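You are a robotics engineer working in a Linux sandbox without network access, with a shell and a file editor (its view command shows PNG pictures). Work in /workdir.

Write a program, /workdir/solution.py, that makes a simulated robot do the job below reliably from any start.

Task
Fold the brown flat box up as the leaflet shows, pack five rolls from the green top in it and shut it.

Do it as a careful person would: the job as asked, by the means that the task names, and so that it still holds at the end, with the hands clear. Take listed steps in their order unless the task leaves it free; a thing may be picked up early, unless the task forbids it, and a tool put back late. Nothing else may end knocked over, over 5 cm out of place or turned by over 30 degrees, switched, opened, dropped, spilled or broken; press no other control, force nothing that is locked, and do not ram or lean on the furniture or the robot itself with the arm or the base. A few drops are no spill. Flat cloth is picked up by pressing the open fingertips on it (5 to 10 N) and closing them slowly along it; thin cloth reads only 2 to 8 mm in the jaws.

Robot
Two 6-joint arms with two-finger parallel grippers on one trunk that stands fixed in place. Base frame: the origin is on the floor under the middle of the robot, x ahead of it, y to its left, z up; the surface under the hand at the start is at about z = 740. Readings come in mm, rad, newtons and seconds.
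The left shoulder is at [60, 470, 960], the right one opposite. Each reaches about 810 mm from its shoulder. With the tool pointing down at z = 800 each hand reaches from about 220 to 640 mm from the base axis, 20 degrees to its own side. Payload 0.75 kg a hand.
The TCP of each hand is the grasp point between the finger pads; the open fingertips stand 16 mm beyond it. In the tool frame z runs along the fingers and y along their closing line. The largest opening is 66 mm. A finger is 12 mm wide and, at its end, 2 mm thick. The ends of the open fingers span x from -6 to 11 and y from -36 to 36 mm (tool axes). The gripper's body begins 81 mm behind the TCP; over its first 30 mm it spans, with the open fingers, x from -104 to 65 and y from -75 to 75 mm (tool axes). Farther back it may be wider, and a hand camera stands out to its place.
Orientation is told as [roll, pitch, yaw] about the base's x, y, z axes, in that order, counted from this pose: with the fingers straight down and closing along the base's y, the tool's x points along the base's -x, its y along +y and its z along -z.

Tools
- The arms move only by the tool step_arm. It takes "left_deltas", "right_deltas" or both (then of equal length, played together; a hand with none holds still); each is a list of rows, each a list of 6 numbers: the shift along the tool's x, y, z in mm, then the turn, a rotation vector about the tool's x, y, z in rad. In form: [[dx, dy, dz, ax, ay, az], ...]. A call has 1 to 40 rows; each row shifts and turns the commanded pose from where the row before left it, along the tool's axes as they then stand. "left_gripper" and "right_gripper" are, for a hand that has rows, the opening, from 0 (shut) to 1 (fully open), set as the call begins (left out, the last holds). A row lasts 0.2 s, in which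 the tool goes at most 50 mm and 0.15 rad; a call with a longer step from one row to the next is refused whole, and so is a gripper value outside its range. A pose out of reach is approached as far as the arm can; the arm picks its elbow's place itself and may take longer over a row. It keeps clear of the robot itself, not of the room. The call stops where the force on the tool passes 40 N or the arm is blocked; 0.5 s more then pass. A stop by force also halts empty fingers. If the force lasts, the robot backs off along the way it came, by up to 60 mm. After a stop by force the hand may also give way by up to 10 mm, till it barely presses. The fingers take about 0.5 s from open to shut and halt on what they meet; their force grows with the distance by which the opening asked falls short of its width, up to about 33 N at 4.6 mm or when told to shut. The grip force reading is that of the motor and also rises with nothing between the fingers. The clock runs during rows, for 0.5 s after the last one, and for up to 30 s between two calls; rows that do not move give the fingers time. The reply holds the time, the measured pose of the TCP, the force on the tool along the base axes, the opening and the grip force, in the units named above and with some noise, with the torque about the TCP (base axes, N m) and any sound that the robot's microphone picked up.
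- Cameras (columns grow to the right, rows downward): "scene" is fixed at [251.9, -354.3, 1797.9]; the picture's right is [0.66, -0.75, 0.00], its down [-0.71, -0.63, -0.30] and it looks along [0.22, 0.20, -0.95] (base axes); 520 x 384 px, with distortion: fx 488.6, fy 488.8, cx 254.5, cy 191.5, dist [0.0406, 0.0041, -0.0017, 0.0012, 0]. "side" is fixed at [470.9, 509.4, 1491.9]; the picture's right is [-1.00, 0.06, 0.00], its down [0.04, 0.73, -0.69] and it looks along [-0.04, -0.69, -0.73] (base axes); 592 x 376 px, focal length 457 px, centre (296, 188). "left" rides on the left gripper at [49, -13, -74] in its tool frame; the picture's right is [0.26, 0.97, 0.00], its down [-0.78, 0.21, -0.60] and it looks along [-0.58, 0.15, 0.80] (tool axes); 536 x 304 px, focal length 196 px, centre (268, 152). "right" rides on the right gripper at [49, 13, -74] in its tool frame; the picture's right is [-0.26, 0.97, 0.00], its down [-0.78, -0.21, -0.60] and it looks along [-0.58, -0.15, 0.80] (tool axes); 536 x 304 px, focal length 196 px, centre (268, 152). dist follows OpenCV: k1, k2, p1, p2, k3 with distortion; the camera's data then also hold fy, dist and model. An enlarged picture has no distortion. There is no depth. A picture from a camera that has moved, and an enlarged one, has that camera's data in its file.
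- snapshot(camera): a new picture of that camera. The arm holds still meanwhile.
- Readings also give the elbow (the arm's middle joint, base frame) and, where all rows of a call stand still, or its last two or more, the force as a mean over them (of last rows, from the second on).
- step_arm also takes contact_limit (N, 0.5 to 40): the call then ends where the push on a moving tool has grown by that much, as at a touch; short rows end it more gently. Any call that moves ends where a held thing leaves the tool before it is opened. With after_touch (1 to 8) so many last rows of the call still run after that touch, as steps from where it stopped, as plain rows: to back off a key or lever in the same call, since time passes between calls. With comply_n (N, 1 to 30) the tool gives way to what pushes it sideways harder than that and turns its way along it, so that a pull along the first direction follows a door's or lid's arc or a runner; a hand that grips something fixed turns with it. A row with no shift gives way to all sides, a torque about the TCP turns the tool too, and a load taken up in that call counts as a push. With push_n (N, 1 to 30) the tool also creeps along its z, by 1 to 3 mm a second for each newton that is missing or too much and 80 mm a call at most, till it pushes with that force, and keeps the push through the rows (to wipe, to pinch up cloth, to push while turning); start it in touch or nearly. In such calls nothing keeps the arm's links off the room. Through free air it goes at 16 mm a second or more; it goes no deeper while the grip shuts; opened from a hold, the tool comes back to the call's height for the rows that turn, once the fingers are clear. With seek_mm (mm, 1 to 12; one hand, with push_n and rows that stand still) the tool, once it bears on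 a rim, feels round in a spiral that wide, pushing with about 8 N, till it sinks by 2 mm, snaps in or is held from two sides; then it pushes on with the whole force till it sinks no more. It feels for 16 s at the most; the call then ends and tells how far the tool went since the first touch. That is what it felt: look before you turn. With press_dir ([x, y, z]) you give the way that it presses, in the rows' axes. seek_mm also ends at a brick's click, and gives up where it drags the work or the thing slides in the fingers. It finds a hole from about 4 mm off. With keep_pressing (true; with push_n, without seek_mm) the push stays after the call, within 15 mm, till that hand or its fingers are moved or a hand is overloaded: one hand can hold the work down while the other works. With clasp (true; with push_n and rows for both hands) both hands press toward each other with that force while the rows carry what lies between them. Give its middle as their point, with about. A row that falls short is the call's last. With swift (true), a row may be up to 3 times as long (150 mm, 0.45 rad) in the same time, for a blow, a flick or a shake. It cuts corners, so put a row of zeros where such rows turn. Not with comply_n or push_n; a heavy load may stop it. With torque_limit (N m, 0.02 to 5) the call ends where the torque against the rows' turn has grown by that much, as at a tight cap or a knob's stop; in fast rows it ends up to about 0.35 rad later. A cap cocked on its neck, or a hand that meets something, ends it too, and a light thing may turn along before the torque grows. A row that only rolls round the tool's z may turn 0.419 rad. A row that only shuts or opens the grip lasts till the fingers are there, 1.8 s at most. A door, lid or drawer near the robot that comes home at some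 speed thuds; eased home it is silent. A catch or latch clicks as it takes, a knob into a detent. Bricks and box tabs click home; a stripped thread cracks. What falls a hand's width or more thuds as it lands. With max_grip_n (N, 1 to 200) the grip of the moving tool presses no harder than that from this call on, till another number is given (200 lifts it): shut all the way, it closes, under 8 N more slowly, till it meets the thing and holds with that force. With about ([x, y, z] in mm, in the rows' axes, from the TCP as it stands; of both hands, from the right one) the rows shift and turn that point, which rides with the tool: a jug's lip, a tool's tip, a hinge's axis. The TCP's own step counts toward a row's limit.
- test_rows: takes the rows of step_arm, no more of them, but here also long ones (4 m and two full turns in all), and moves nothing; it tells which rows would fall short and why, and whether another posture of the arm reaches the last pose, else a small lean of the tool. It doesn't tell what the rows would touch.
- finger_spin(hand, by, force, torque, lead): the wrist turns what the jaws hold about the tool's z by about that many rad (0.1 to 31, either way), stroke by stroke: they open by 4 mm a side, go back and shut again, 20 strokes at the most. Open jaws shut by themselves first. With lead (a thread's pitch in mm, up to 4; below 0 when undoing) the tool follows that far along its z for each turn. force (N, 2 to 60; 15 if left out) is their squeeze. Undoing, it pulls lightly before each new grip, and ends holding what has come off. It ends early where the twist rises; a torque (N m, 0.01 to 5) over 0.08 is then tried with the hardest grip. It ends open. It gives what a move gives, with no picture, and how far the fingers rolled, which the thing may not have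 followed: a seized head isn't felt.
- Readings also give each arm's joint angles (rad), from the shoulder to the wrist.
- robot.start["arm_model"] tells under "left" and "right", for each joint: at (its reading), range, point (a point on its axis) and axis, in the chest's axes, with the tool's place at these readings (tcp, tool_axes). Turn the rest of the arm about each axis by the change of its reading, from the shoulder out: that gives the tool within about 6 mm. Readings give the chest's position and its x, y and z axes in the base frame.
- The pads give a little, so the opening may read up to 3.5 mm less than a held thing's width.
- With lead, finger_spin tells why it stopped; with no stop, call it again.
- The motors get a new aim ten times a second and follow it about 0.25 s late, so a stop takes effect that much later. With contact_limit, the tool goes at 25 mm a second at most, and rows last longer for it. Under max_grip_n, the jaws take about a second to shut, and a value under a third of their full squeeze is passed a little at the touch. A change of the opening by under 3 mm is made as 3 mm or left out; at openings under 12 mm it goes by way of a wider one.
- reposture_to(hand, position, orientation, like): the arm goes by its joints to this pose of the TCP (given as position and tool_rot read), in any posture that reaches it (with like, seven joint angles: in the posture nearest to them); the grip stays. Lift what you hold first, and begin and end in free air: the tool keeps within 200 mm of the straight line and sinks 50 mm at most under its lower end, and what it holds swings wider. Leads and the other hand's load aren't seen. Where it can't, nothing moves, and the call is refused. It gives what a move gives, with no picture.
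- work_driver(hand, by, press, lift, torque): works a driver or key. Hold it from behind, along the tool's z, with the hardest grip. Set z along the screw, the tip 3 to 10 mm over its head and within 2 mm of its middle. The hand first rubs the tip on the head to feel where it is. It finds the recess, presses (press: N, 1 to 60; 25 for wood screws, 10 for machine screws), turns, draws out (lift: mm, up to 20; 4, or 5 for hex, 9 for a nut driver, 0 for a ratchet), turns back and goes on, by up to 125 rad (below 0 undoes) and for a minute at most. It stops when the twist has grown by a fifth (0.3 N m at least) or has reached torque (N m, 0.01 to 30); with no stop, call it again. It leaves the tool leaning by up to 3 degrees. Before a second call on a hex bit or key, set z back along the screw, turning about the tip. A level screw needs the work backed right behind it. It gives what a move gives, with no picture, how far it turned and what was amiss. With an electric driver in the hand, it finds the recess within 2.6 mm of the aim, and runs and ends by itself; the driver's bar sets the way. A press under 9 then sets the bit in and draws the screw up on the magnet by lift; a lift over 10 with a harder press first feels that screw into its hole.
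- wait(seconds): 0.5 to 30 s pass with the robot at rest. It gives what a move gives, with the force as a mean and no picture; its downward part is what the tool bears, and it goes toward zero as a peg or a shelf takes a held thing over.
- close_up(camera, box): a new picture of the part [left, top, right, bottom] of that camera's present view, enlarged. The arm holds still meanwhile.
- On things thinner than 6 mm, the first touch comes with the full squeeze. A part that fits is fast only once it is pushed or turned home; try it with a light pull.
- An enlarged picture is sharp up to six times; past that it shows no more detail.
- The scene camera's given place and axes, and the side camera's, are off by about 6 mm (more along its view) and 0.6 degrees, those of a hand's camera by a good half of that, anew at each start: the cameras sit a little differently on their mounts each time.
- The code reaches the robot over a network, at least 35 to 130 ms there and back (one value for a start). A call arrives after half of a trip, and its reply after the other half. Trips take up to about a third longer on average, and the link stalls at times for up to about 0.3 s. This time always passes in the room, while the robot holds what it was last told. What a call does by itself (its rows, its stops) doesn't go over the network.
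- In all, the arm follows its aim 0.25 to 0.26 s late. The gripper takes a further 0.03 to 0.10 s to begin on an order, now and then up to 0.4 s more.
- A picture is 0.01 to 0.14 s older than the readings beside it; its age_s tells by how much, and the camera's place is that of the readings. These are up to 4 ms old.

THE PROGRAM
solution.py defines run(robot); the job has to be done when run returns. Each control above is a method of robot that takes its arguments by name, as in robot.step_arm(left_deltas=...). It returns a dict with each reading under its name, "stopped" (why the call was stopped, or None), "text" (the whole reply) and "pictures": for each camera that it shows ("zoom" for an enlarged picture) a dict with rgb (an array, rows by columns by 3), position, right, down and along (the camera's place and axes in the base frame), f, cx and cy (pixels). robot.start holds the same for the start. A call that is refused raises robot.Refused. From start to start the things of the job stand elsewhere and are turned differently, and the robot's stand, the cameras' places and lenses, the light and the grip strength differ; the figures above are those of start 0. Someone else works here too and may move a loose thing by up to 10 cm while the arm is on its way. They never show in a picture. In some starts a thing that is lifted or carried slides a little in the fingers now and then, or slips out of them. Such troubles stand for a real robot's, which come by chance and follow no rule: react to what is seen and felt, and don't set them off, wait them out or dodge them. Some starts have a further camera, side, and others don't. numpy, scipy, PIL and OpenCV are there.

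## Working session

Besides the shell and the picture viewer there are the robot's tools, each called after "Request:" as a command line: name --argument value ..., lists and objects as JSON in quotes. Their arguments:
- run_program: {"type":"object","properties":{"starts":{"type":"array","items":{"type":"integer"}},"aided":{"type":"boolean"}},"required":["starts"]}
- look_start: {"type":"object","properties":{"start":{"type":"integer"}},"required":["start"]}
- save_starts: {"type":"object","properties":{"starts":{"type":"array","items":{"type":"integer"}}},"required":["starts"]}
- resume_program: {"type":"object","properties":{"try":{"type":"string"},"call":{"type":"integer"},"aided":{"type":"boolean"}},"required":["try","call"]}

Start 0 reads:
t: 0.0
left_position: [264.7, 118.0, 1076.0]
left_tool_rot: [0.01, 0.009, -0.002]
left_ft_force: [1.7, 0.0, 0.6]
left_ft_torque: [0.01, 0.0, -0.05]
left_width: 66.0
left_grasp_force: 0.1
left_joint angles: [1.042, 0.178, 0.0, 1.29, 0.003, 1.688, 1.04]
left_elbow: [115.7, 373.9, 1245.2]
right_position: [324.2, -142.3, 1004.6]
right_tool_rot: [-0.007, 0.006, 0.002]
right_ft_force: [0.9, 0.1, 0.2]
right_ft_torque: [-0.01, 0.01, 0.0]
right_width: 66.0
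right_grasp_force: 0.1
right_joint angles: [0.892, 0.225, 0.0, 1.463, 0.002, 1.464, 0.888]
right_elbow: [138.0, -373.1, 1239.0]
chest position: [0.1, -0.1, 959.8]
chest axes: [[1.0, 0.0, 0.0], [0.0, 1.0, 0.0], [0.0, 0.0, 1.0]]
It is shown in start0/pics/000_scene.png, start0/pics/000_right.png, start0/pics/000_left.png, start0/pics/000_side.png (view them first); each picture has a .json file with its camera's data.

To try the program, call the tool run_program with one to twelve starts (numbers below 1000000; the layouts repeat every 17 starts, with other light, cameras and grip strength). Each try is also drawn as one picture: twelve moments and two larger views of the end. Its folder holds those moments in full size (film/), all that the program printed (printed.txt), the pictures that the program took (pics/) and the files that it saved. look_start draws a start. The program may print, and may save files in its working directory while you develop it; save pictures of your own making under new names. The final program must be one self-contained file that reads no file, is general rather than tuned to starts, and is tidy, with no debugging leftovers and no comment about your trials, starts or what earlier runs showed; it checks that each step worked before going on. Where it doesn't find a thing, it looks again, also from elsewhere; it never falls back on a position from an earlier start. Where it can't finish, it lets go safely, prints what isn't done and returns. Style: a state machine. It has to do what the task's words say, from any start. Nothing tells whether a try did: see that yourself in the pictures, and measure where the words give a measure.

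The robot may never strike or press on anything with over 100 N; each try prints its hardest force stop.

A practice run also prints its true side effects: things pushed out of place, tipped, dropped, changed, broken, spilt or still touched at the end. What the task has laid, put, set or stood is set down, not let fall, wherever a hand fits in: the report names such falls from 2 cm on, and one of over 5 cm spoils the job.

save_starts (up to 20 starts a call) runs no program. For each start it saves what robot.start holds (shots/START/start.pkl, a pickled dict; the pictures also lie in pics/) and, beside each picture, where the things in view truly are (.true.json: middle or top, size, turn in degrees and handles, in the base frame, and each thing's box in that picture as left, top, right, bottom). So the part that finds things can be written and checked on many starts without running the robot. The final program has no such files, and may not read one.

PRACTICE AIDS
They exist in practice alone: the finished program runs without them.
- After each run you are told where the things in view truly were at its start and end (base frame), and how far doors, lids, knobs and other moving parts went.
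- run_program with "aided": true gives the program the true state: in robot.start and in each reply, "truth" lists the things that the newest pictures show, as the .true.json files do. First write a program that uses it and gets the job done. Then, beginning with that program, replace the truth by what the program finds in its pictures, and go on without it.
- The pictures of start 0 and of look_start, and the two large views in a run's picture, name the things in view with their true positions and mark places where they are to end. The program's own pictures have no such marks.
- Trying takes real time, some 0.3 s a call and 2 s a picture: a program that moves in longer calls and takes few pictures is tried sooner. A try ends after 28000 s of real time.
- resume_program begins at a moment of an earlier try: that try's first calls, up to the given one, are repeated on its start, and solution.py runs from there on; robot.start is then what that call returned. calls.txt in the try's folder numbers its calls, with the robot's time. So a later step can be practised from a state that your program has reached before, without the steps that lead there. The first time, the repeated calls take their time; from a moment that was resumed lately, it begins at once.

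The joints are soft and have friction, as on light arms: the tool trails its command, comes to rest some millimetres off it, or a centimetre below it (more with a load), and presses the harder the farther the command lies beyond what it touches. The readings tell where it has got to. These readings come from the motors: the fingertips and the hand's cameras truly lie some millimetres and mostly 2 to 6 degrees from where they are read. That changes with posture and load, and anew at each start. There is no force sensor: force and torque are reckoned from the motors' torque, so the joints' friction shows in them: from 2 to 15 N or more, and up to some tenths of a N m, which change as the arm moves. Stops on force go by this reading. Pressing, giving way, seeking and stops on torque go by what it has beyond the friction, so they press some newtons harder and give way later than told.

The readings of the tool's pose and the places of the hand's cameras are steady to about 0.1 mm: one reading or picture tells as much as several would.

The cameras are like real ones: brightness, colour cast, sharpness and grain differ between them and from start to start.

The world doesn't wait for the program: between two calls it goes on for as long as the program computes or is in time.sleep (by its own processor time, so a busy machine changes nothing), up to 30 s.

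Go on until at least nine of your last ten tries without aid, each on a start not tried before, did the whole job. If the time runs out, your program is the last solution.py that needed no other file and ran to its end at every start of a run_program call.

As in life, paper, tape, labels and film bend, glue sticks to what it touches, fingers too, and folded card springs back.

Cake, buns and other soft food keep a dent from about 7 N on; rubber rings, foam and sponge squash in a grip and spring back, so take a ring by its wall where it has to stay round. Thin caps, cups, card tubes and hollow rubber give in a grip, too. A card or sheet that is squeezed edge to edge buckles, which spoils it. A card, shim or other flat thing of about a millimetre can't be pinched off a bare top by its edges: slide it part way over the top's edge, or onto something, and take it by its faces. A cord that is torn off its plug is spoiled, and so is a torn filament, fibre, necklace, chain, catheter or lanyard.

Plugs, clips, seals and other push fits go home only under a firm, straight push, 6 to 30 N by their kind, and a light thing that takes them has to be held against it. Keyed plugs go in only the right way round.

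```bash
cd /workdir; ls -laR . | head -60; cat start0/pics/*.json | head -150; nproc; free -g; python3 -V
```

```text
.:
total 16
drwxr-xr-x  4 agent agent 4096 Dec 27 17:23 .
drwxr-xr-x 22 root  root  4096 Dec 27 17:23 ..
drwxr-xr-x  2 agent agent 4096 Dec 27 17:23 pics
drwxr-xr-x  3 agent agent 4096 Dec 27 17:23 start0

./pics:
total 8
drwxr-xr-x 2 agent agent 4096 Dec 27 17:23 .
drwxr-xr-x 4 agent agent 4096 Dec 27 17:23 ..

./start0:
total 12
drwxr-xr-x 3 agent agent 4096 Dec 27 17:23 .
drwxr-xr-x 4 agent agent 4096 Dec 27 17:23 ..
drwxr-xr-x 2 agent agent 4096 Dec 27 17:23 pics

./start0/pics:
total 1144
drwxr-xr-x 2 agent agent   4096 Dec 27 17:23 .
drwxr-xr-x 3 agent agent   4096 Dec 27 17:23 ..
-rw-r--r-- 1 agent agent    194 Jan  1  1970 000_left.json
-rw-r--r-- 1 agent agent 240395 Jan  1  1970 000_left.png
-rw-r--r-- 1 agent agent    198 Jan  1  1970 000_right.json
-rw-r--r-- 1 agent agent 247039 Jan  1  1970 000_right.png
-rw-r--r-- 1 agent agent    274 Jan  1  1970 000_scene.json
-rw-r--r-- 1 agent agent 326351 Jan  1  1970 000_scene.png
-rw-r--r-- 1 agent agent    196 Jan  1  1970 000_side.json
-rw-r--r-- 1 agent agent 324053 Jan  1  1970 000_side.png
{"position": [215.9, 104.0, 1150.7], "right": [-0.2542, 0.9671, 0.0124], "down": [0.7814, 0.1979, 0.5919], "along": [0.57, 0.1601, -0.8059], "f": 196.3, "cx": 268.0, "cy": 152.0, "age_s": 0.097}{"position": [275.8, -128.7, 1079.3], "right": [0.2543, 0.9671, -0.0083], "down": [0.7798, -0.1999, 0.5932], "along": [0.5721, -0.1572, -0.805], "f": 196.3, "cx": 268.0, "cy": 152.0, "age_s": 0.106}{"position": [251.9, -354.3, 1797.9], "right": [0.6622, -0.7494, 0.0], "down": [-0.7149, -0.6317, -0.2999], "along": [0.2247, 0.1986, -0.954], "f": 488.6, "cx": 254.5, "cy": 191.5, "fy": 488.8, "dist": [0.0406, 0.0041, -0.0017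, 0.0012, 0], "model": "radial", "age_s": 0.112}{"position": [470.9, 509.4, 1491.9], "right": [-0.9983, 0.0586, 0.0], "down": [0.0426, 0.7261, -0.6862], "along": [-0.0402, -0.6851, -0.7274], "f": 457.4, "cx": 296.0, "cy": 188.0, "age_s": 0.106}2
               total        used        free      shared  buff/cache   available
Mem:               3           0           3           0           0           3
Swap:              0           0           0
Python 3.13.15
```

View /workdir/start0/pics/000_scene.png

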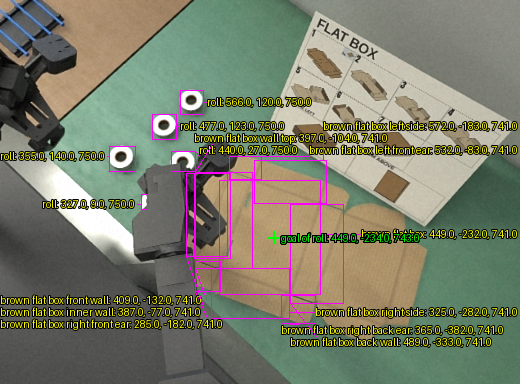

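View /workdir/start0/pics/000_side.png

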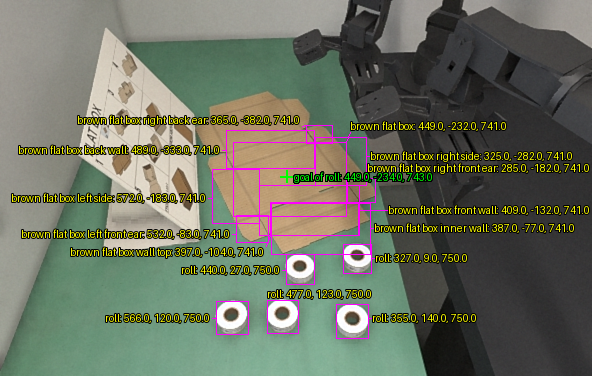

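View /workdir/start0/pics/000_left.png

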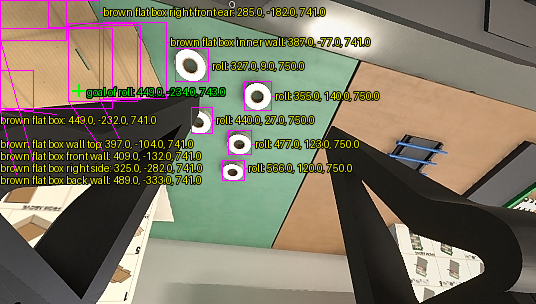

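View /workdir/start0/pics/000_right.png

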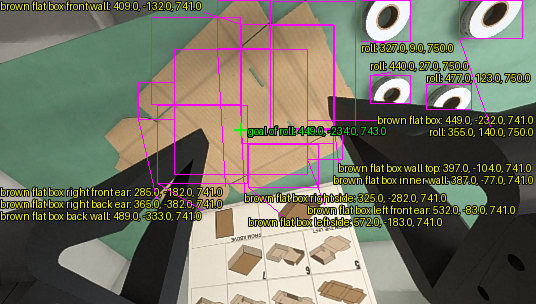

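Request:
save_starts --starts '[0,1,2,3,4,5,6,7,8,9,10,11,12,13,14,15,16]'

```text
shots/0: start.pkl, pics/000_scene.true.json, pics/000_right.true.json, pics/000_left.true.json, pics/000_side.true.json
shots/1: start.pkl, pics/000_scene.true.json, pics/000_right.true.json, pics/000_left.true.json, pics/000_side.true.json
shots/2: start.pkl, pics/000_scene.true.json, pics/000_right.true.json, pics/000_left.true.json, pics/000_side.true.json
shots/3: start.pkl, pics/000_scene.true.json, pics/000_right.true.json, pics/000_left.true.json, pics/000_side.true.json
shots/4: start.pkl, pics/000_scene.true.json, pics/000_right.true.json, pics/000_left.true.json, pics/000_side.true.json
shots/5: start.pkl, pics/000_scene.true.json, pics/000_right.true.json, pics/000_left.true.json, pics/000_side.true.json
shots/6: start.pkl, pics/000_scene.true.json, pics/000_right.true.json, pics/000_left.true.json, pics/000_side.true.json
shots/7: start.pkl, pics/000_scene.true.json, pics/000_right.true.json, pics/000_left.true.json, pics/000_side.true.json
shots/8: start.pkl, pics/000_scene.true.json, pics/000_right.true.json, pics/000_left.true.json, pics/000_side.true.json
shots/9: start.pkl, pics/000_scene.true.json, pics/000_right.true.json, pics/000_left.true.json, pics/000_side.true.json
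shots/10: start.pkl, pics/000_scene.true.json, pics/000_right.true.json, pics/000_left.true.json, pics/000_side.true.json
shots/11: start.pkl, pics/000_scene.true.json, pics/000_right.true.json, pics/000_left.true.json, pics/000_side.true.json
shots/12: start.pkl, pics/000_scene.true.json, pics/000_right.true.json, pics/000_left.true.json, pics/000_side.true.json
shots/13: start.pkl, pics/000_scene.true.json, pics/000_right.true.json, pics/000_left.true.json, pics/000_side.true.json
shots/14: start.pkl, pics/000_scene.true.json, pics/000_right.true.json, pics/000_left.true.json, pics/000_side.true.json
shots/15: start.pkl, pics/000_scene.true.json, pics/000_right.true.json, pics/000_left.true.json, pics/000_side.true.json
shots/16: start.pkl, pics/000_scene.true.json, pics/000_right.true.json, pics/000_left.true.json, pics/000_side.true.json
```

```bash
cd /workdir; ls shots/0 shots/0/pics; cat shots/0/pics/000_scene.true.json; python3 -c "
import pickle
d=pickle.load(open('shots/0/start.pkl','rb'))
for k,v in d.items():
    if k=='pictures':
        for c,p in v.items(): print(c,{a:(b if a!='rgb' else b.shape) for a,b in p.items()})
    else: print(k,':',v)
"; pip list 2>/dev/null
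```

```text
shots/0:
pics
start.pkl

shots/0/pics:
000_left.json
000_left.png
000_left.true.json
000_right.json
000_right.png
000_right.true.json
000_scene.json
000_scene.png
000_scene.true.json
000_side.json
000_side.png
000_side.true.json
{"time_s": 0.0, "things": [{"name": "brown flat box", "centre": [449.0, -232.0, 741.0], "size": [213.0, 163.0, 3.0], "yaw": -158.0, "tilt": 0, "foot_top_z": [740.0, 743.0], "box": [219, 180, 320, 294]}, {"name": "roll", "centre": [477.0, 123.0, 750.0], "size": [54.0, 53.0, 20.0], "yaw": 84.0, "tilt": 0, "foot_top_z": [740.0, 760.0], "box": [152, 114, 176, 139]}, {"name": "brown flat box inside", "top": [449.0, -234.0, 743.0], "size": [186.0, 126.0], "yaw": -158.0}, {"name": "roll", "centre": [327.0, 9.0, 750.0], "size": [54.0, 53.0, 20.0], "yaw": -101.0, "tilt": 0, "foot_top_z": [740.0, 760.0], "box": [141, 194, 147, 209]}, {"name": "roll", "centre": [566.0, 120.0, 750.0], "size": [54.0, 53.0, 20.0], "yaw": 94.0, "tilt": 0, "foot_top_z": [740.0, 760.0], "box": [180, 90, 203, 114]}, {"name": "roll", "centre": [440.0, 27.0, 750.0], "size": [54.0, 53.0, 20.0], "yaw": 35.0, "tilt": 0, "foot_top_z": [740.0, 760.0], "box": [171, 151, 195, 171]}, {"name": "roll", "centre": [355.0, 140.0, 750.0], "size": [54.0, 53.0, 20.0], "yaw": -27.0, "tilt": 0, "foot_top_z": [740.0, 760.0], "box": [109, 146, 135, 171]}, {"name": "brown flat box right front ear", "centre": [285.0, -182.0, 741.0], "handles": [[281.0, -159.0, 741.0]], "moves": "turns", "axis": [0.93, 0.37, 0.0], "pivot": [296.0, -209.0, 741.0], "now": -0.0, "shut_open": [90.0, 0.0], "box": [195, 261, 220, 291]}, {"name": "brown flat box wall top", "centre": [397.0, -104.0, 741.0], "moves": "turns", "axis": [0.93, 0.37, 0.0], "pivot": [399.0, -107.0, 741.0], "now": -0.0, "shut_open": [90.0,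 0.0], "box": [194, 173, 230, 258]}, {"name": "brown flat box front wall", "centre": [409.0, -132.0, 741.0], "moves": "turns", "axis": [0.93, 0.37, 0.0], "pivot": [418.0, -157.0, 741.0], "now": -0.0, "shut_open": [90.0, 0.0], "box": [195, 172, 252, 268]}, {"name": "brown flat box inner wall", "centre": [387.0, -77.0, 741.0], "handles": [[380.0, -60.0, 741.0]], "moves": "turns", "axis": [0.93, 0.37, 0.0], "pivot": [396.0, -101.0, 741.0], "now": -0.0, "shut_open": [90.0, 0.0], "box": [186, 173, 227, 256]}, {"name": "brown flat box right side", "centre": [325.0, -282.0, 741.0], "moves": "turns", "axis": [-0.37, 0.93, 0.0], "pivot": [350.0, -272.0, 741.0], "now": 0.0, "shut_open": [90.0, 0.0], "box": [211, 268, 289, 318]}, {"name": "brown flat box left front ear", "centre": [532.0, -83.0, 741.0], "handles": [[514.0, -66.0, 741.0]], "moves": "turns", "axis": [0.93, 0.37, 0.0], "pivot": [544.0, -110.0, 741.0], "now": -0.0, "shut_open": [90.0, 0.0], "box": [229, 156, 261, 179]}, {"name": "brown flat box right back ear", "centre": [365.0, -382.0, 741.0], "handles": [[378.0, -401.0, 741.0]], "moves": "turns", "axis": [-0.93, -0.37, 0.0], "pivot": [354.0, -355.0, 741.0], "now": 0.0, "shut_open": [90.0, 0.0], "box": [281, 295, 315, 323]}, {"name": "brown flat box back wall", "centre": [489.0, -333.0, 741.0], "moves": "turns", "axis": [-0.93, -0.37, 0.0], "pivot": [479.0, -308.0, 741.0], "now": -0.0, "shut_open": [90.0, 0.0], "box": [290, 204, 343, 303]}, {"name": "brown flat box left side", "centre": [572.0, -183.0, 741.0], "moves": "turns", "axis": [0.37, -0.93, 0.0], "pivot": [548.0, -193.0, 741.0], "now": 0.0, "shut_open": [90.0, 0.0], "box": [254, 160, 326, 203]}]}stopped : None
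text : t: 0.0
left_position: [264.7, 118.0, 1076.0]
left_tool_rot: [0.01, 0.009, -0.002]
left_ft_force: [1.7, 0.0, 0.6]
left_ft_torque: [0.01, 0.0, -0.05]
left_width: 66.0
left_grasp_force: 0.1
left_joint angles: [1.042, 0.178, 0.0, 1.29, 0.003, 1.688, 1.04]
left_elbow: [115.7, 373.9, 1245.2]
right_position: [324.2, -142.3, 1004.6]
right_tool_rot: [-0.007, 0.006, 0.002]
right_ft_force: [0.9, 0.1, 0.2]
right_ft_torque: [-0.01, 0.01, 0.0]
right_width: 66.0
right_grasp_force: 0.1
right_joint angles: [0.892, 0.225, 0.0, 1.463, 0.002, 1.464, 0.888]
right_elbow: [138.0, -373.1, 1239.0]
chest position: [0.1, -0.1, 959.8]
chest axes: [[1.0, 0.0, 0.0], [0.0, 1.0, 0.0], [0.0, 0.0, 1.0]]
t : 0.0
left_position : [264.7, 118.0, 1076.0]
left_tool_rot : [0.01, 0.009, -0.002]
left_ft_force : [1.7, 0.0, 0.6]
left_ft_torque : [0.01, 0.0, -0.05]
left_width : 66.0
left_grasp_force : 0.1
left_joint angles : [1.042, 0.178, 0.0, 1.29, 0.003, 1.688, 1.04]
left_elbow : [115.7, 373.9, 1245.2]
right_position : [324.2, -142.3, 1004.6]
right_tool_rot : [-0.007, 0.006, 0.002]
right_ft_force : [0.9, 0.1, 0.2]
right_ft_torque : [-0.01, 0.01, 0.0]
right_width : 66.0
right_grasp_force : 0.1
right_joint angles : [0.892, 0.225, 0.0, 1.463, 0.002, 1.464, 0.888]
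right_elbow : [138.0, -373.1, 1239.0]
chest position : [0.1, -0.1, 959.8]
chest axes : [[1.0, 0.0, 0.0], [0.0, 1.0, 0.0], [0.0, 0.0, 1.0]]
scene {'position': array([ 251.9, -354.3, 1797.9]), 'right': array([ 0.6622, -0.7494,  0.    ]), 'down': array([-0.7149, -0.6317, -0.2999]), 'along': array([ 0.2247,  0.1986, -0.954 ]), 'f': 488.6, 'cx': 254.5, 'cy': 191.5, 'fy': 488.8, 'dist': array([ 0.0406,  0.0041, -0.0017,  0.0012,  0.    ]), 'model': 'radial', 'age_s': 0.112, 'rgb': (384, 520, 3)}
right {'position': array([ 275.8, -128.7, 1079.3]), 'right': array([ 0.2543,  0.9671, -0.0083]), 'down': array([ 0.7798, -0.1999,  0.5932]), 'along': array([ 0.5721, -0.1572, -0.805 ]), 'f': 196.3, 'cx': 268.0, 'cy': 152.0, 'age_s': 0.106, 'rgb': (304, 536, 3)}
left {'position': array([ 215.9,  104. , 1150.7]), 'right': array([-0.2542,  0.9671,  0.0124]), 'down': array([0.7814, 0.1979, 0.5919]), 'along': array([ 0.57  ,  0.1601, -0.8059]), 'f': 196.3, 'cx': 268.0, 'cy': 152.0, 'age_s': 0.097, 'rgb': (304, 536, 3)}
side {'position': array([ 470.9,  509.4, 1491.9]), 'right': array([-0.9983,  0.0586,  0.    ]), 'down': array([ 0.0426,  0.7261, -0.6862]), 'along': array([-0.0402, -0.6851, -0.7274]), 'f': 457.4, 'cx': 296.0, 'cy': 188.0, 'age_s': 0.106, 'rgb': (376, 592, 3)}
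arm_model : {'left': {'at': [1.04249, 0.17785, 0.00017, 1.28997, 0.00297, 1.68773, 1.04091], 'range': [[-3.05433, 3.05433], [-1.81514, 1.22173], [0.0, 0.0], [0.03491, 3.10669], [-3.05433, 3.05433], [-1.8326, 2.19911], [-3.05433, 3.05433]], 'point': [[60.0, 470.0, -48.0], [60.0, 470.0, 0.0], [60.0, 470.0, 0.0], [116.3, 373.5, 284.7], [216.6, 201.7, 305.3], [266.7, 115.8, 315.6], [265.7, 116.9, 210.9]], 'axis': [[0.0, 0.0, -1.0], [0.8637, 0.504, 0.0], [0.0, 0.0, 0.0], [0.8637, 0.504, 0.0], [-0.5013, 0.8591, -0.1028], [0.8638, 0.5038, -0.003], [0.0096, -0.0105, 0.9999]], 'slides': [False, False, False, False, False, False, False], 'tcp': [264.9, 117.9, 115.9], 'tool_axes': [[-1.0, 0.0011, 0.0088], [0.0012, 0.9999, 0.0105], [-0.0088, 0.0105, -0.9999]]}, 'right': {'at': [0.89221, 0.22445, 0.0, 1.46259, 0.00105, 1.46398, 0.88872], 'range': [[-3.05433, 3.05433], [-1.81514, 1.22173], [0.0, 0.0], [0.03491, 3.10669], [-3.05433, 3.05433], [-1.8326, 2.19911], [-3.05433, 3.05433]], 'point': [[60.0, -470.0, -48.1], [60.0, -470.0, 0.0], [60.0, -470.0, 0.0], [138.4, -372.8, 279.2], [263.1, -218.2, 256.0], [325.4, -140.9, 244.4], [324.7, -141.6, 139.7]], 'axis': [[0.0, 0.0, 1.0], [-0.7784, 0.6277, 0.0], [0.0, 0.0, 0.0], [-0.7784, 0.6277, 0.0], [0.6235, 0.7732, -0.116], [-0.7784, 0.6278, 0.001], [-0.0066, -0.0067, -1.0]], 'slides': [False, False, False, False, False, False, False], 'tcp': [324.2, -142.2, 44.7], 'tool_axes': [[-1.0, -0.0025, 0.0059], [-0.0025, 1.0, -0.0067], [-0.0058, -0.0067, -1.0]]}}
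```

```bash
cd /workdir; mkdir -p tmp; python3 -c "
import pickle, numpy as np, cv2
ims=[]
for s in range(17):
    d=pickle.load(open(f'shots/{s}/start.pkl','rb'))
    p=d['pictures']
    print(s,{c:p[c]['rgb'].shape for c in p}, p['scene']['position'], p['scene']['f'], p.get('side',{}).get('position'), d['left_position'], d['right_position'], d['chest position'])
    im=cv2.resize(p['scene']['rgb'][:,:,::-1],(520,384))
    cv2.putText(im,str(s),(5,25),0,1,(0,0,255),2)
    ims.append(im)
ims.append(ims[0]*0)
cv2.imwrite('tmp/m1.png',np.vstack([np.hstack(ims[i:i+3]) for i in (0,3,6)]))
cv2.imwrite('tmp/m2.png',np.vstack([np.hstack(ims[i:i+3]) for i in (9,12,15)]))
import json,glob
for s in range(17):
    th={}
    for f in glob.glob(f'shots/{s}/pics/*.true.json'):
        for t in json.load(open(f))['things']:
            th[(t['name'],tuple(t.get('centre',[])))]=t
    print(s,[ (t['centre'],t['size'],t['yaw']) for k,t in th.items() if k[0]=='brown flat box'], [(k[1],t['size']) for k,t in th.items() if k[0]=='roll'], set(k[0] for k in th if not k[0].startswith('brown') and k[0]!='roll'))
"
```

```text
0 {'scene': (384, 520, 3), 'right': (304, 536, 3), 'left': (304, 536, 3), 'side': (376, 592, 3)} [ 251.9 -354.3 1797.9] 488.6 [ 470.9  509.4 1491.9] [264.7, 118.0, 1076.0] [324.2, -142.3, 1004.6] [0.1, -0.1, 959.8]
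1 {'scene': (384, 520, 3), 'right': (304, 536, 3), 'left': (304, 536, 3), 'side': (376, 592, 3)} [ 206.   196.6 2117.3] 483.2 [ 280.5  451.9 1547.2] [345.8, 74.5, 1037.6] [463.5, -301.7, 984.9] [0.2, -0.1, 960.0]
2 {'scene': (384, 520, 3), 'right': (304, 536, 3), 'left': (304, 536, 3), 'side': (376, 592, 3)} [ 148.4 -482.7 2095.8] 514.6 [ -84.1 -768.9 1424.8] [334.9, 114.1, 1032.8] [386.6, -235.4, 1046.9] [0.0, -0.1, 960.2]
3 {'scene': (384, 520, 3), 'right': (304, 536, 3), 'left': (304, 536, 3), 'side': (376, 592, 3)} [ 319.9 -137.5 1814.7] 439.7 [ 137.6 1154.8 1889.3] [317.8, 156.9, 1037.5] [332.8, -121.6, 1034.9] [0.0, -0.0, 959.9]
4 {'scene': (384, 520, 3), 'right': (304, 536, 3), 'left': (304, 536, 3), 'side': (376, 592, 3)} [   7.3 -160.9 2158.9] 514.6 [  58.2  439.6 1580. ] [376.4, 182.8, 1003.1] [358.3, -215.3, 1027.1] [0.0, 0.1, 960.2]
5 {'scene': (384, 520, 3), 'right': (304, 536, 3), 'left': (304, 536, 3), 'side': (376, 592, 3)} [ 203.  -305.1 1819.2] 475.6 [ 746.5  353.8 1565.3] [351.6, 39.5, 981.2] [394.9, -290.4, 1002.1] [0.1, 0.3, 960.1]
6 {'scene': (384, 520, 3), 'right': (304, 536, 3), 'left': (304, 536, 3), 'side': (376, 592, 3)} [ 277.  -229.2 1767.7] 437.2 [ 788.9 -536.6 1608.5] [333.8, 118.1, 1008.4] [384.6, -163.0, 975.7] [0.0, -0.0, 960.0]
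7 {'scene': (384, 520, 3), 'right': (304, 536, 3), 'left': (304, 536, 3), 'side': (376, 592, 3)} [ 501.2  -82.6 1804.4] 333.2 [ -32.7  408.1 1512.7] [360.8, 260.0, 1019.3] [339.5, -96.9, 973.7] [0.2, 0.1, 959.9]
8 {'scene': (384, 520, 3), 'right': (304, 536, 3), 'left': (304, 536, 3), 'side': (376, 592, 3)} [ 396.9 -319.5 1787.5] 402.3 [-110.7  365.  1334.3] [268.7, 110.2, 1062.0] [349.7, -229.5, 1051.0] [0.1, 0.1, 960.0]
9 {'scene': (384, 520, 3), 'right': (304, 536, 3), 'left': (304, 536, 3), 'side': (376, 592, 3)} [ 255.6 -247.2 2153.4] 514.6 [-256.3  687.4 2147.5] [346.8, 72.1, 1032.1] [438.1, -300.5, 1036.8] [0.0, 0.0, 960.0]
10 {'scene': (384, 520, 3), 'right': (304, 536, 3), 'left': (304, 536, 3), 'side': (376, 592, 3)} [ 237.  -534.2 1787.8] 444.7 [ -38.2  316.5 1595.1] [387.0, 158.8, 967.4] [366.5, -201.6, 1043.8] [-0.0, 0.0, 959.7]
11 {'scene': (384, 520, 3), 'right': (304, 536, 3), 'left': (304, 536, 3), 'side': (376, 592, 3)} [ 701.1    8.6 2029.9] 514.6 [-115.5  666.8 1664.2] [391.9, 614.5, 982.3] [410.2, -399.9, 1046.2] [-0.0, -0.2, 959.8]
12 {'scene': (384, 520, 3), 'right': (304, 536, 3), 'left': (304, 536, 3), 'side': (376, 592, 3)} [ 146.8 -464.9 2076.4] 501.7 [ 133.8 -738.9 1528.9] [272.4, 100.0, 1064.2] [366.1, -201.1, 966.5] [0.0, 0.0, 960.0]
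13 {'scene': (384, 520, 3), 'right': (304, 536, 3), 'left': (304, 536, 3), 'side': (376, 592, 3)} [   6.8 -372.4 2092.3] 514.6 [ 767.8 -690.7 1565.5] [374.5, 186.8, 985.4] [397.1, -128.9, 968.0] [-0.0, 0.1, 960.1]
14 {'scene': (384, 520, 3), 'right': (304, 536, 3), 'left': (304, 536, 3), 'side': (376, 592, 3)} [ 162.5 -189.1 1751.2] 460.8 [ 746.   545.5 1407.9] [425.2, 245.2, 995.8] [347.2, -69.3, 1004.8] [-0.1, 0.0, 960.1]
15 {'scene': (384, 520, 3), 'right': (304, 536, 3), 'left': (304, 536, 3), 'side': (376, 592, 3)} [ 506.5 -109.7 1777.7] 416.3 [ 121.  -645.3 1566.7] [370.8, 194.1, 1009.6] [335.1, -112.0, 979.3] [0.2, -0.1, 960.0]
16 {'scene': (384, 520, 3), 'right': (304, 536, 3), 'left': (304, 536, 3), 'side': (376, 592, 3)} [  58.4 -480.4 2106.8] 514.6 [ -94.4  353.8 1364. ] [339.8, 99.6, 1021.1] [351.2, -227.5, 1028.8] [-0.1, 0.1, 960.1]
0 [([449.0, -232.0, 741.0], [213.0, 163.0, 3.0], -158.0)] [((477.0, 123.0, 750.0), [54.0, 53.0, 20.0]), ((327.0, 9.0, 750.0), [54.0, 53.0, 20.0]), ((566.0, 120.0, 750.0), [54.0, 53.0, 20.0]), ((440.0, 27.0, 750.0), [54.0, 53.0, 20.0]), ((355.0, 140.0, 750.0), [54.0, 53.0, 20.0])] set()
1 [([531.0, -317.0, 741.0], [213.0, 163.0, 3.0], 179.0)] [((351.0, 13.0, 750.0), [54.0, 53.0, 20.0]), ((556.0, 134.0, 750.0), [54.0, 53.0, 20.0]), ((578.0, -17.0, 750.0), [54.0, 53.0, 20.0]), ((490.0, -44.0, 750.0), [54.0, 53.0, 20.0]), ((433.0, 121.0, 750.0), [54.0, 53.0, 20.0])] set()
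2 [([435.0, -249.0, 741.0], [213.0, 163.0, 3.0], 179.0)] [((347.0, 76.0, 750.0), [54.0, 53.0, 20.0]), ((310.0, -24.0, 750.0), [54.0, 53.0, 20.0]), ((440.0, -20.0, 750.0), [54.0, 53.0, 20.0]), ((447.0, 82.0, 750.0), [54.0, 53.0, 20.0]), ((556.0, 22.0, 750.0), [54.0, 53.0, 20.0])] set()
3 [([439.0, -175.0, 741.0], [213.0, 163.0, 3.0], -178.0)] [((385.0, 89.0, 750.0), [54.0, 53.0, 20.0]), ((476.0, 84.0, 750.0), [54.0, 53.0, 20.0]), ((625.0, 83.0, 750.0), [54.0, 53.0, 20.0]), ((556.0, 180.0, 750.0), [54.0, 53.0, 20.0]), ((418.0, 168.0, 750.0), [54.0, 53.0, 20.0])] set()
4 [([448.0, -245.0, 741.0], [213.0, 163.0, 3.0], -153.0)] [((291.0, 26.0, 750.0), [54.0, 53.0, 20.0]), ((322.0, 142.0, 750.0), [54.0, 53.0, 20.0]), ((461.0, 38.0, 750.0), [54.0, 53.0, 20.0]), ((487.0, 123.0, 750.0), [54.0, 53.0, 20.0]), ((460.0, 256.0, 750.0), [54.0, 53.0, 20.0])] set()
5 [([481.0, -305.0, 741.0], [213.0, 163.0, 3.0], -163.0)] [((437.0, -16.0, 750.0), [54.0, 53.0, 20.0]), ((361.0, -34.0, 750.0), [54.0, 53.0, 20.0]), ((390.0, 119.0, 750.0), [54.0, 53.0, 20.0]), ((506.0, 76.0, 750.0), [54.0, 53.0, 20.0]), ((592.0, -81.0, 750.0), [54.0, 53.0, 20.0])] set()
6 [([450.0, -174.0, 741.0], [213.0, 163.0, 3.0], 171.0)] [((397.0, 75.0, 750.0), [54.0, 53.0, 20.0]), ((610.0, 74.0, 750.0), [54.0, 53.0, 20.0]), ((544.0, 189.0, 750.0), [54.0, 53.0, 20.0]), ((440.0, 222.0, 750.0), [54.0, 53.0, 20.0]), ((495.0, 76.0, 750.0), [54.0, 53.0, 20.0])] set()
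7 [([447.0, -117.0, 741.0], [213.0, 163.0, 3.0], 138.0)] [((539.0, 266.0, 750.0), [54.0, 53.0, 20.0]), ((321.0, 251.0, 750.0), [54.0, 53.0, 20.0]), ((431.0, 160.0, 750.0), [54.0, 53.0, 20.0]), ((559.0, 164.0, 750.0), [54.0, 53.0, 20.0]), ((328.0, 173.0, 750.0), [54.0, 53.0, 20.0])] set()
8 [([388.0, -252.0, 741.0], [213.0, 163.0, 3.0], -178.0)] [((541.0, 22.0, 750.0), [54.0, 53.0, 20.0]), ((358.0, 151.0, 750.0), [54.0, 53.0, 20.0]), ((452.0, 35.0, 750.0), [54.0, 53.0, 20.0]), ((493.0, 164.0, 750.0), [54.0, 53.0, 20.0]), ((309.0, 36.0, 750.0), [54.0, 53.0, 20.0])] set()
9 [([457.0, -232.0, 741.0], [213.0, 163.0, 3.0], 165.0)] [((394.0, 25.0, 750.0), [54.0, 53.0, 20.0]), ((327.0, 132.0, 750.0), [54.0, 53.0, 20.0]), ((534.0, 42.0, 750.0), [54.0, 53.0, 20.0]), ((297.0, -58.0, 750.0), [54.0, 53.0, 20.0]), ((289.0, 32.0, 750.0), [54.0, 53.0, 20.0])] set()
10 [([447.0, -235.0, 741.0], [213.0, 163.0, 3.0], -156.0)] [((456.0, 54.0, 750.0), [54.0, 53.0, 20.0]), ((445.0, 167.0, 750.0), [54.0, 53.0, 20.0]), ((316.0, 29.0, 750.0), [54.0, 53.0, 20.0]), ((349.0, 172.0, 750.0), [54.0, 53.0, 20.0]), ((530.0, 149.0, 750.0), [54.0, 53.0, 20.0])] set()
11 [([411.0, -333.0, 741.0], [213.0, 163.0, 3.0], -154.0)] [((450.0, 52.0, 750.0), [54.0, 53.0, 20.0]), ((335.0, 18.0, 750.0), [54.0, 53.0, 20.0]), ((332.0, -74.0, 750.0), [54.0, 53.0, 20.0]), ((564.0, -101.0, 750.0), [54.0, 53.0, 20.0]), ((453.0, -73.0, 750.0), [54.0, 53.0, 20.0])] {'hinge pin', 'pin rest'}
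12 [([404.0, -219.0, 741.0], [213.0, 163.0, 3.0], 168.0)] [((339.0, 84.0, 750.0), [54.0, 53.0, 20.0]), ((298.0, -11.0, 750.0), [54.0, 53.0, 20.0]), ((433.0, 36.0, 750.0), [54.0, 53.0, 20.0]), ((454.0, 170.0, 750.0), [54.0, 53.0, 20.0]), ((556.0, 2.0, 750.0), [54.0, 53.0, 20.0])] set()
13 [([479.0, -197.0, 741.0], [213.0, 163.0, 3.0], 167.0)] [((503.0, 81.0, 750.0), [54.0, 53.0, 20.0]), ((321.0, 63.0, 750.0), [54.0, 53.0, 20.0]), ((521.0, 210.0, 750.0), [54.0, 53.0, 20.0]), ((374.0, 164.0, 750.0), [54.0, 53.0, 20.0]), ((406.0, 54.0, 750.0), [54.0, 53.0, 20.0])] set()
14 [([433.0, -153.0, 741.0], [213.0, 163.0, 3.0], 178.0)] [((395.0, 122.0, 750.0), [54.0, 53.0, 20.0]), ((313.0, 135.0, 750.0), [54.0, 53.0, 20.0]), ((551.0, 142.0, 750.0), [54.0, 53.0, 20.0]), ((476.0, 227.0, 750.0), [54.0, 53.0, 20.0]), ((361.0, 245.0, 750.0), [54.0, 53.0, 20.0])] set()
15 [([447.0, -162.0, 741.0], [213.0, 163.0, 3.0], 175.0)] [((390.0, 80.0, 750.0), [54.0, 53.0, 20.0]), ((491.0, 111.0, 750.0), [54.0, 53.0, 20.0]), ((490.0, 195.0, 750.0), [54.0, 53.0, 20.0]), ((272.0, 44.0, 750.0), [54.0, 53.0, 20.0]), ((274.0, 173.0, 750.0), [54.0, 53.0, 20.0])] set()
16 [([516.0, -298.0, 741.0], [213.0, 163.0, 3.0], 171.0)] [((463.0, 67.0, 750.0), [54.0, 53.0, 20.0]), ((454.0, -17.0, 750.0), [54.0, 53.0, 20.0]), ((366.0, -48.0, 750.0), [54.0, 53.0, 20.0]), ((370.0, 103.0, 750.0), [54.0, 53.0, 20.0]), ((561.0, 12.0, 750.0), [54.0, 53.0, 20.0])] set()
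```

View /workdir/tmp/m1.png

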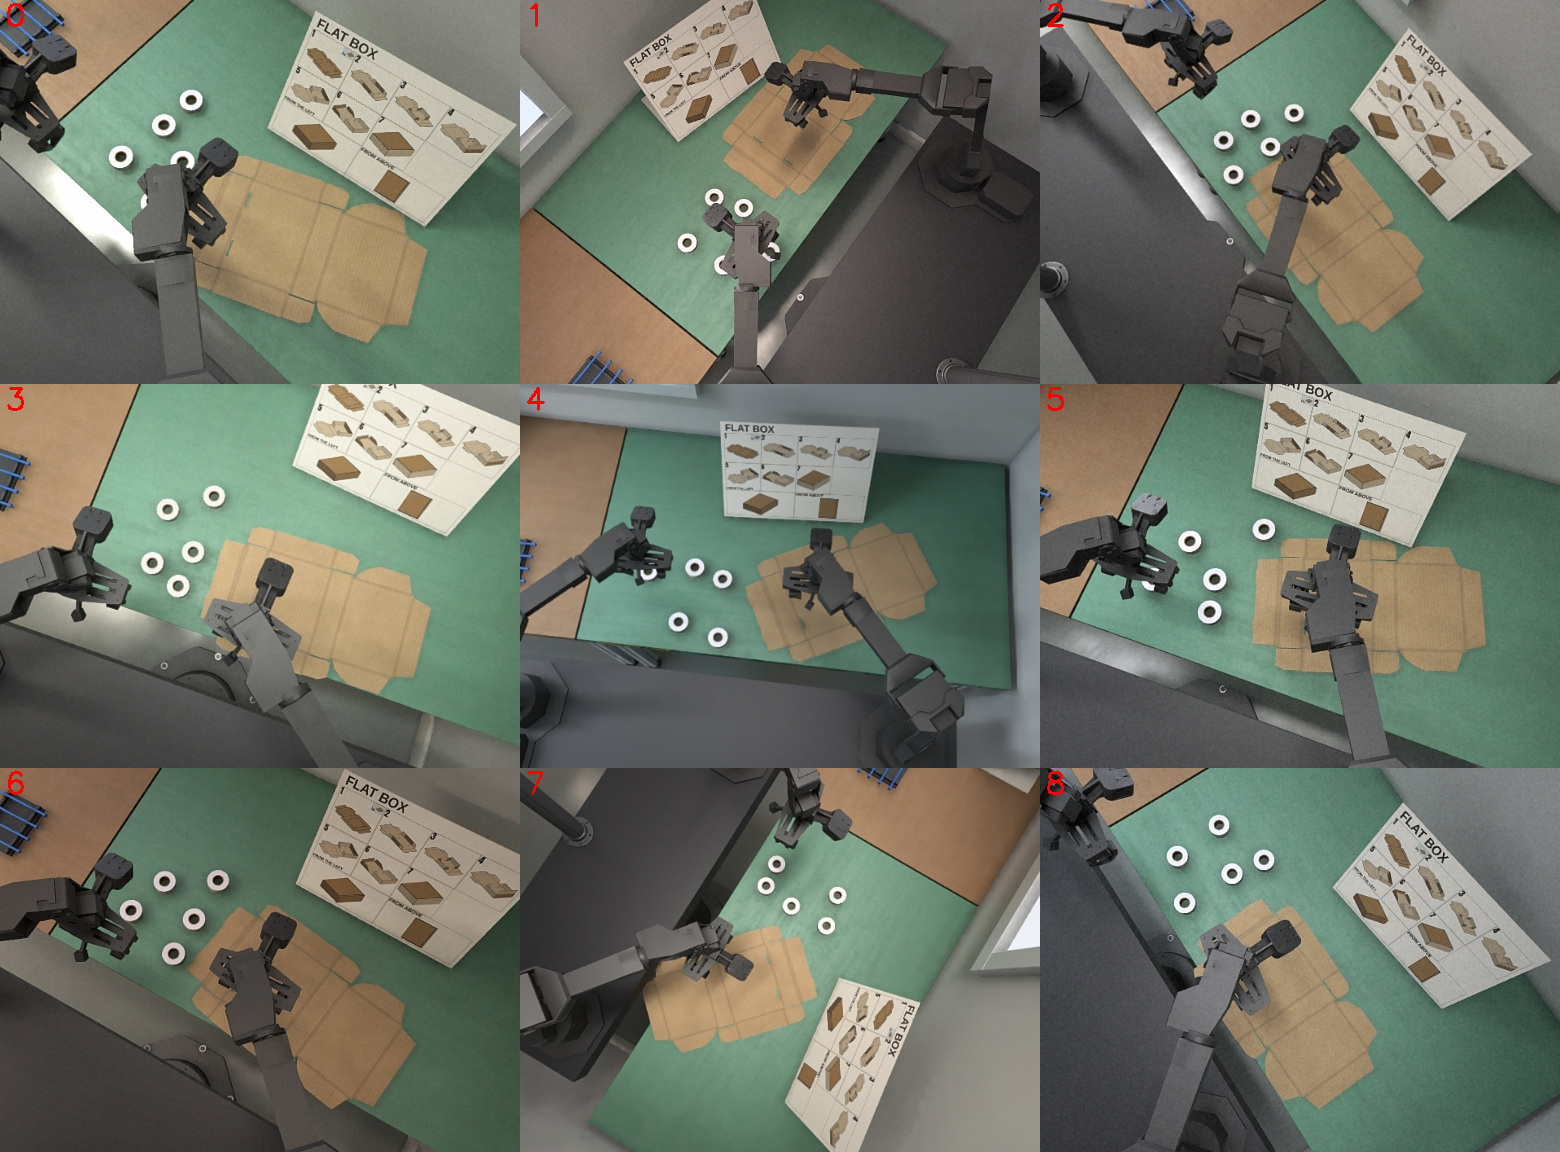

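View /workdir/tmp/m2.png

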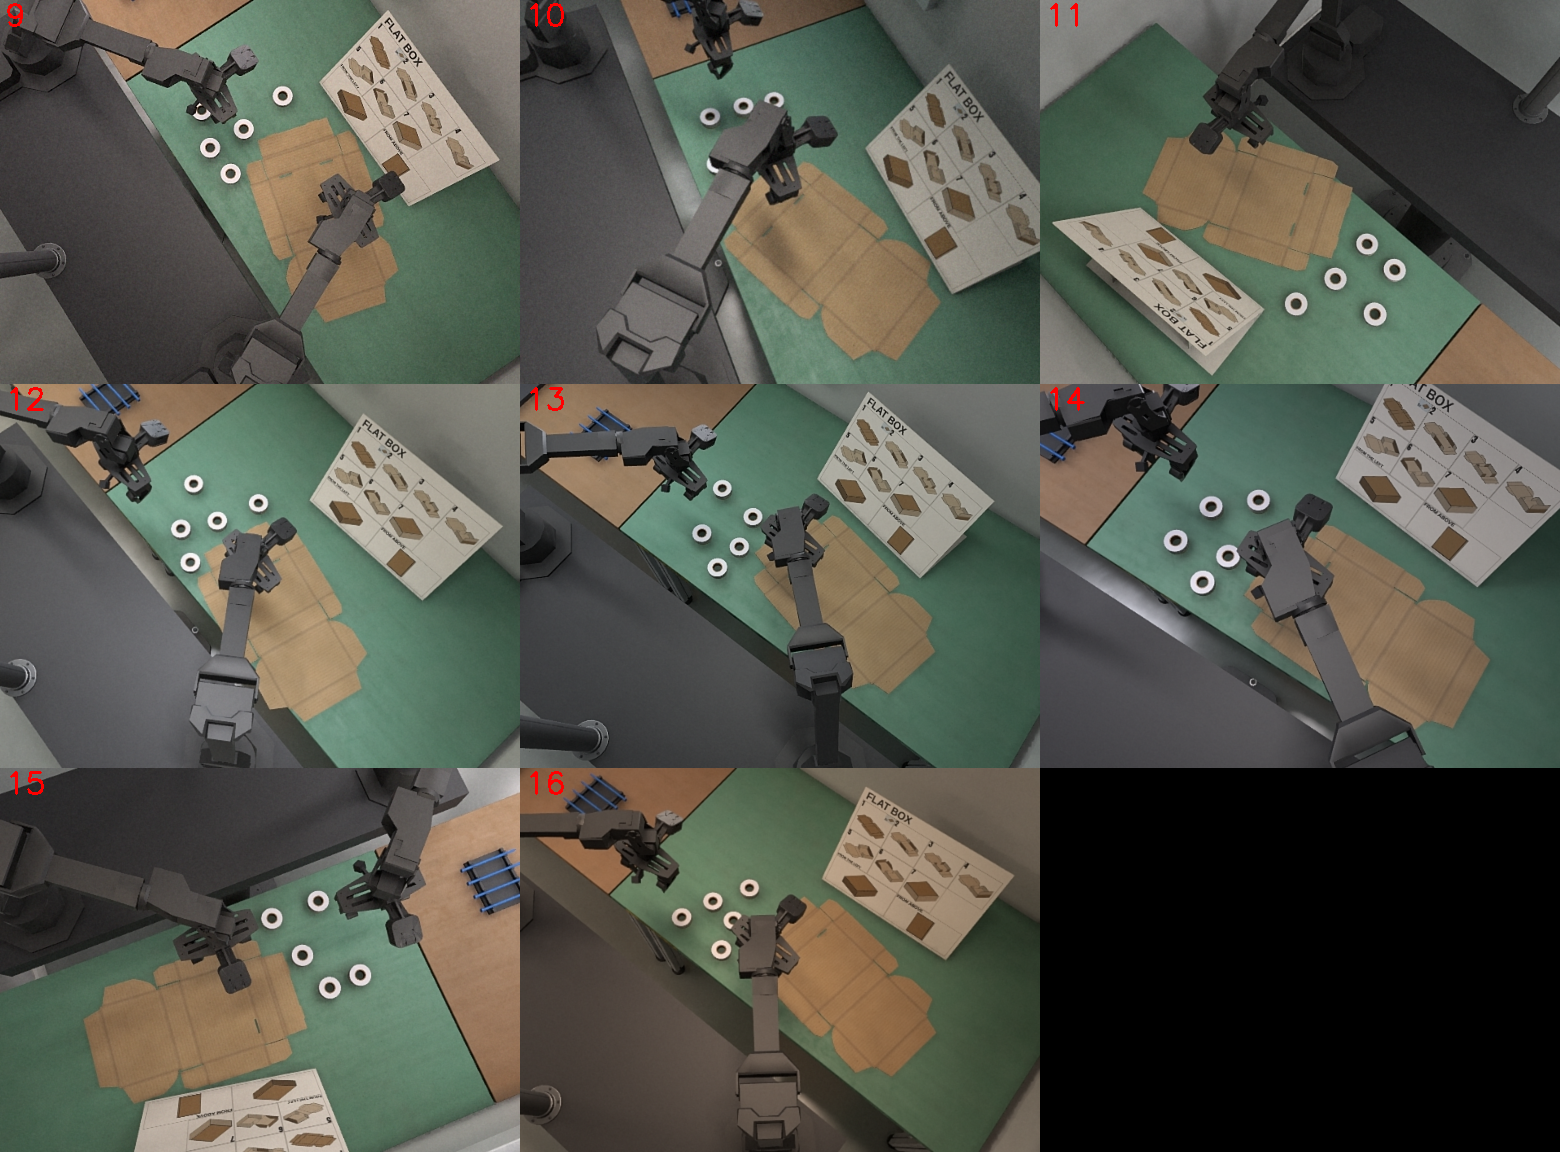

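```bash
cd /workdir; cat > solution.py <<'EOF'
import numpy as np
from PIL import Image
def run(robot):
    def cu(name, cam, box):
        r = robot.close_up(camera=cam, box=box)
        p = r['pictures']['zoom']
        print(name, {k:(v if k!='rgb' else v.shape) for k,v in p.items()})
        Image.fromarray(p['rgb']).save(name+'.png')
    cu('leaf_all','scene',[190,30,370,145])
    cu('leaf_a','scene',[198,40,285,85])
    cu('leaf_b','scene',[275,45,362,90])
    cu('leaf_c','scene',[198,72,285,140])
    cu('leaf_d','scene',[265,75,352,143])
    r=robot.step_arm(right_deltas=[[20,-25,-5,0,0,0]]*12+[[0]*6]*2)
    print(r['text']); print(r.keys(), r['pictures'].keys())
    r=robot.snapshot(camera='scene')
    print(r['text'])
    cu('box_all','scene',[215,125,430,290])
    cu('box_a','scene',[220,135,330,215])
    cu('box_b','scene',[220,200,330,280])
    cu('box_c','scene',[310,130,425,210])
    cu('box_d','scene',[310,190,425,270])
EOF
```

```text
(no output)
```

Request:
run_program --starts '[4]' --aided true

```text
start 4: the program ran to its end; ended at 5 s after 12 calls; force stops 0; side effects: none; picture: runs/002_start4/film.png
truly, at the start (base frame, mm): brown flat box middle [448.0, -245.0, 741.0], turned -153.0 degrees; roll middle [291.0, 26.0, 750.0], turned -94.0 degrees; brown flat box inside top [449.0, -246.0, 743.0], turned -153.0 degrees; roll middle [322.0, 142.0, 750.0], turned -15.0 degrees; roll middle [461.0, 38.0, 750.0], turned -16.0 degrees; roll middle [487.0, 123.0, 750.0], turned 118.0 degrees; roll middle [460.0, 256.0, 750.0], turned 69.0 degrees; brown flat box right front ear middle [281.0, -210.0, 741.0], turned to -0.0 degrees (shut 90.0, open 0.0); brown flat box front wall middle [399.0, -148.0, 741.0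], turned to -0.0 degrees (shut 90.0, open 0.0); brown flat box right side middle [330.0, -306.0, 741.0], turned to 0.0 degrees (shut 90.0, open 0.0); brown flat box wall top middle [385.0, -122.0, 741.0], turned to -0.0 degrees (shut 90.0, open 0.0); brown flat box inner wall middle [372.0, -96.0, 741.0], turned to -0.0 degrees (shut 90.0, open 0.0); brown flat box right back ear middle [379.0, -401.0, 741.0], turned to 0.0 degrees (shut 90.0, open 0.0); brown flat box back wall middle [498.0, -341.0, 741.0], turned to -0.0 degrees (shut 90.0, open 0.0); brown flat box left front ear middle [517.0, -88.0, 741.0], turned to -0.0 degrees (shut 90.0, open 0.0); brown flat box left side middle [567.0, -184.0, 741.0], turned to 0.0 degrees (shut 90.0, open 0.0)
truly, at the end (base frame, mm): brown flat box middle [448.0, -245.0, 741.0], turned -153.0 degrees; roll middle [291.0, 26.0, 750.0], turned -94.0 degrees; brown flat box inside top [449.0, -246.0, 743.0], turned -153.0 degrees; roll middle [322.0, 142.0, 750.0], turned -15.0 degrees; roll middle [461.0, 38.0, 750.0], turned -16.0 degrees; roll middle [487.0, 123.0, 750.0], turned 118.0 degrees; roll middle [460.0, 256.0, 750.0], turned 69.0 degrees; brown flat box inner wall middle [372.0, -96.0, 741.0], turned to -0.0 degrees (shut 90.0, open 0.0); brown flat box left front ear middle [517.0, -88.0, 741.0], turned to -0.0 degrees (shut 90.0, open 0.0); brown flat box wall top middle [385.0, -122.0, 741.0], turned to -0.0 degrees (shut 90.0, open 0.0); brown flat box front wall middle [399.0, -148.0, 741.0], turned to -0.0 degrees (shut 90.0, open 0.0); brown flat box right back ear middle [379.0, -401.0, 741.0], turned to 0.0 degrees (shut 90.0, open 0.0)
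truly, parts that move: brown flat box right front ear turns from 90 (shut) to 0 (open) degrees: -0 at the start, -0 to -0 on the way, -0 at the end; brown flat box front wall turns from 90 (shut) to 0 (open) degrees: -0 at the start, -0 to -0 on the way, -0 at the end; brown flat box right side turns from 90 (shut) to 0 (open) degrees: 0 at the start, 0 to 0 on the way, 0 at the end; brown flat box wall top turns from 90 (shut) to 0 (open) degrees: -0 at the start, -0 to -0 on the way, -0 at the end; brown flat box inner wall turns from 90 (shut) to 0 (open) degrees: -0 at the start, -0 to -0 on the way, -0 at the end; brown flat box right back ear turns from 90 (shut) to 0 (open) degrees: 0 at the start, 0 to 0 on the way, 0 at the end; brown flat box back wall turns from 90 (shut) to 0 (open) degrees: -0 at the start, -0 to -0 on the way, -0 at the end; brown flat box left front ear turns from 90 (shut) to 0 (open) degrees: -0 at the start, -0 to -0 on the way, -0 at the end
1.41, -1.2, 1.29]
left_ft_torque: [0.11, 0.21, 0.02]
left_width: 66.1
left_grasp_force: 0.0
left_joint angles: [0.738, 0.248, 0.0, 1.435, -0.002, 1.468, 0.737]
left_elbow: [157.1, 382.1, 1235.9]
right_position: [119.3, -516.4, 1087.1]
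right_tool_rot: [0.009, -0.002, 0.002]
right_ft_force: [3.4, -0.8, -1.6]
right_mean force: [2.67, -2.69, -0.88]
right_ft_torque: [-0.27, -0.22, -0.06]
right_width: 66.1
right_grasp_force: 0.1
right_joint angles: [-0.686, -0.937, 0.0, 2.164, 0.009, 1.918, -0.684]
right_elbow: [-100.0, -339.0, 1185.9]
right joints allow a turn about the tool's z of: [3.665, -2.269]
chest position: [0.0, 0.1, 960.2]
chest axes: [[1.0, 0.0, 0.0], [0.0, 1.0, 0.0], [0.0, 0.0, 1.0]]
dict_keys(['stopped', 'text', 't', 'left_position', 'left_tool_rot', 'left_ft_force', 'left_mean force', 'left_ft_torque', 'left_width', 'left_grasp_force', 'left_joint angles', 'left_elbow', 'right_position', 'right_tool_rot', 'right_ft_force', 'right_mean force', 'right_ft_torque', 'right_width', 'right_grasp_force', 'right_joint angles', 'right_elbow', "right joints allow a turn about the tool's z of", 'chest position', 'chest axes', 'truth', 'pictures']) dict_keys([])
taken
box_all {'position': array([   7.3, -160.9, 2158.9]), 'right': array([ 0.1089, -0.9941,  0.    ]), 'down': array([-0.9395, -0.1029, -0.3267]), 'along': array([ 0.3247,  0.0356, -0.9451]), 'f': 1203.1, 'cx': 102.1, 'cy': 155.1, 'age_s': 0.093, 'rgb': (385, 520, 3)}
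box_a {'position': array([   7.3, -160.9, 2158.9]), 'right': array([ 0.1089, -0.9941,  0.    ]), 'down': array([-0.9395, -0.1029, -0.3267]), 'along': array([ 0.3247,  0.0356, -0.9451]), 'f': 2435.0, 'cx': 163.1, 'cy': 270.5, 'age_s': 0.106, 'rgb': (385, 520, 3)}
box_b {'position': array([   7.3, -160.9, 2158.9]), 'right': array([ 0.1089, -0.9941,  0.    ]), 'down': array([-0.9395, -0.1029, -0.3267]), 'along': array([ 0.3247,  0.0356, -0.9451]), 'f': 2435.0, 'cx': 163.1, 'cy': -36.8, 'age_s': 0.109, 'rgb': (385, 520, 3)}
box_c {'position': array([   7.3, -160.9, 2158.9]), 'right': array([ 0.1089, -0.9941,  0.    ]), 'down': array([-0.9395, -0.1029, -0.3267]), 'along': array([ 0.3247,  0.0356, -0.9451]), 'f': 2343.3, 'cx': -252.2, 'cy': 290.1, 'age_s': 0.088, 'rgb': (385, 520, 3)}
box_d {'position': array([   7.3, -160.9, 2158.9]), 'right': array([ 0.1089, -0.9941,  0.    ]), 'down': array([-0.9395, -0.1029, -0.3267]), 'along': array([ 0.3247,  0.0356, -0.9451]), 'f': 2344.9, 'cx': -252.7, 'cy': 17.2, 'age_s': 0.111, 'rgb': (385, 520, 3)}
```

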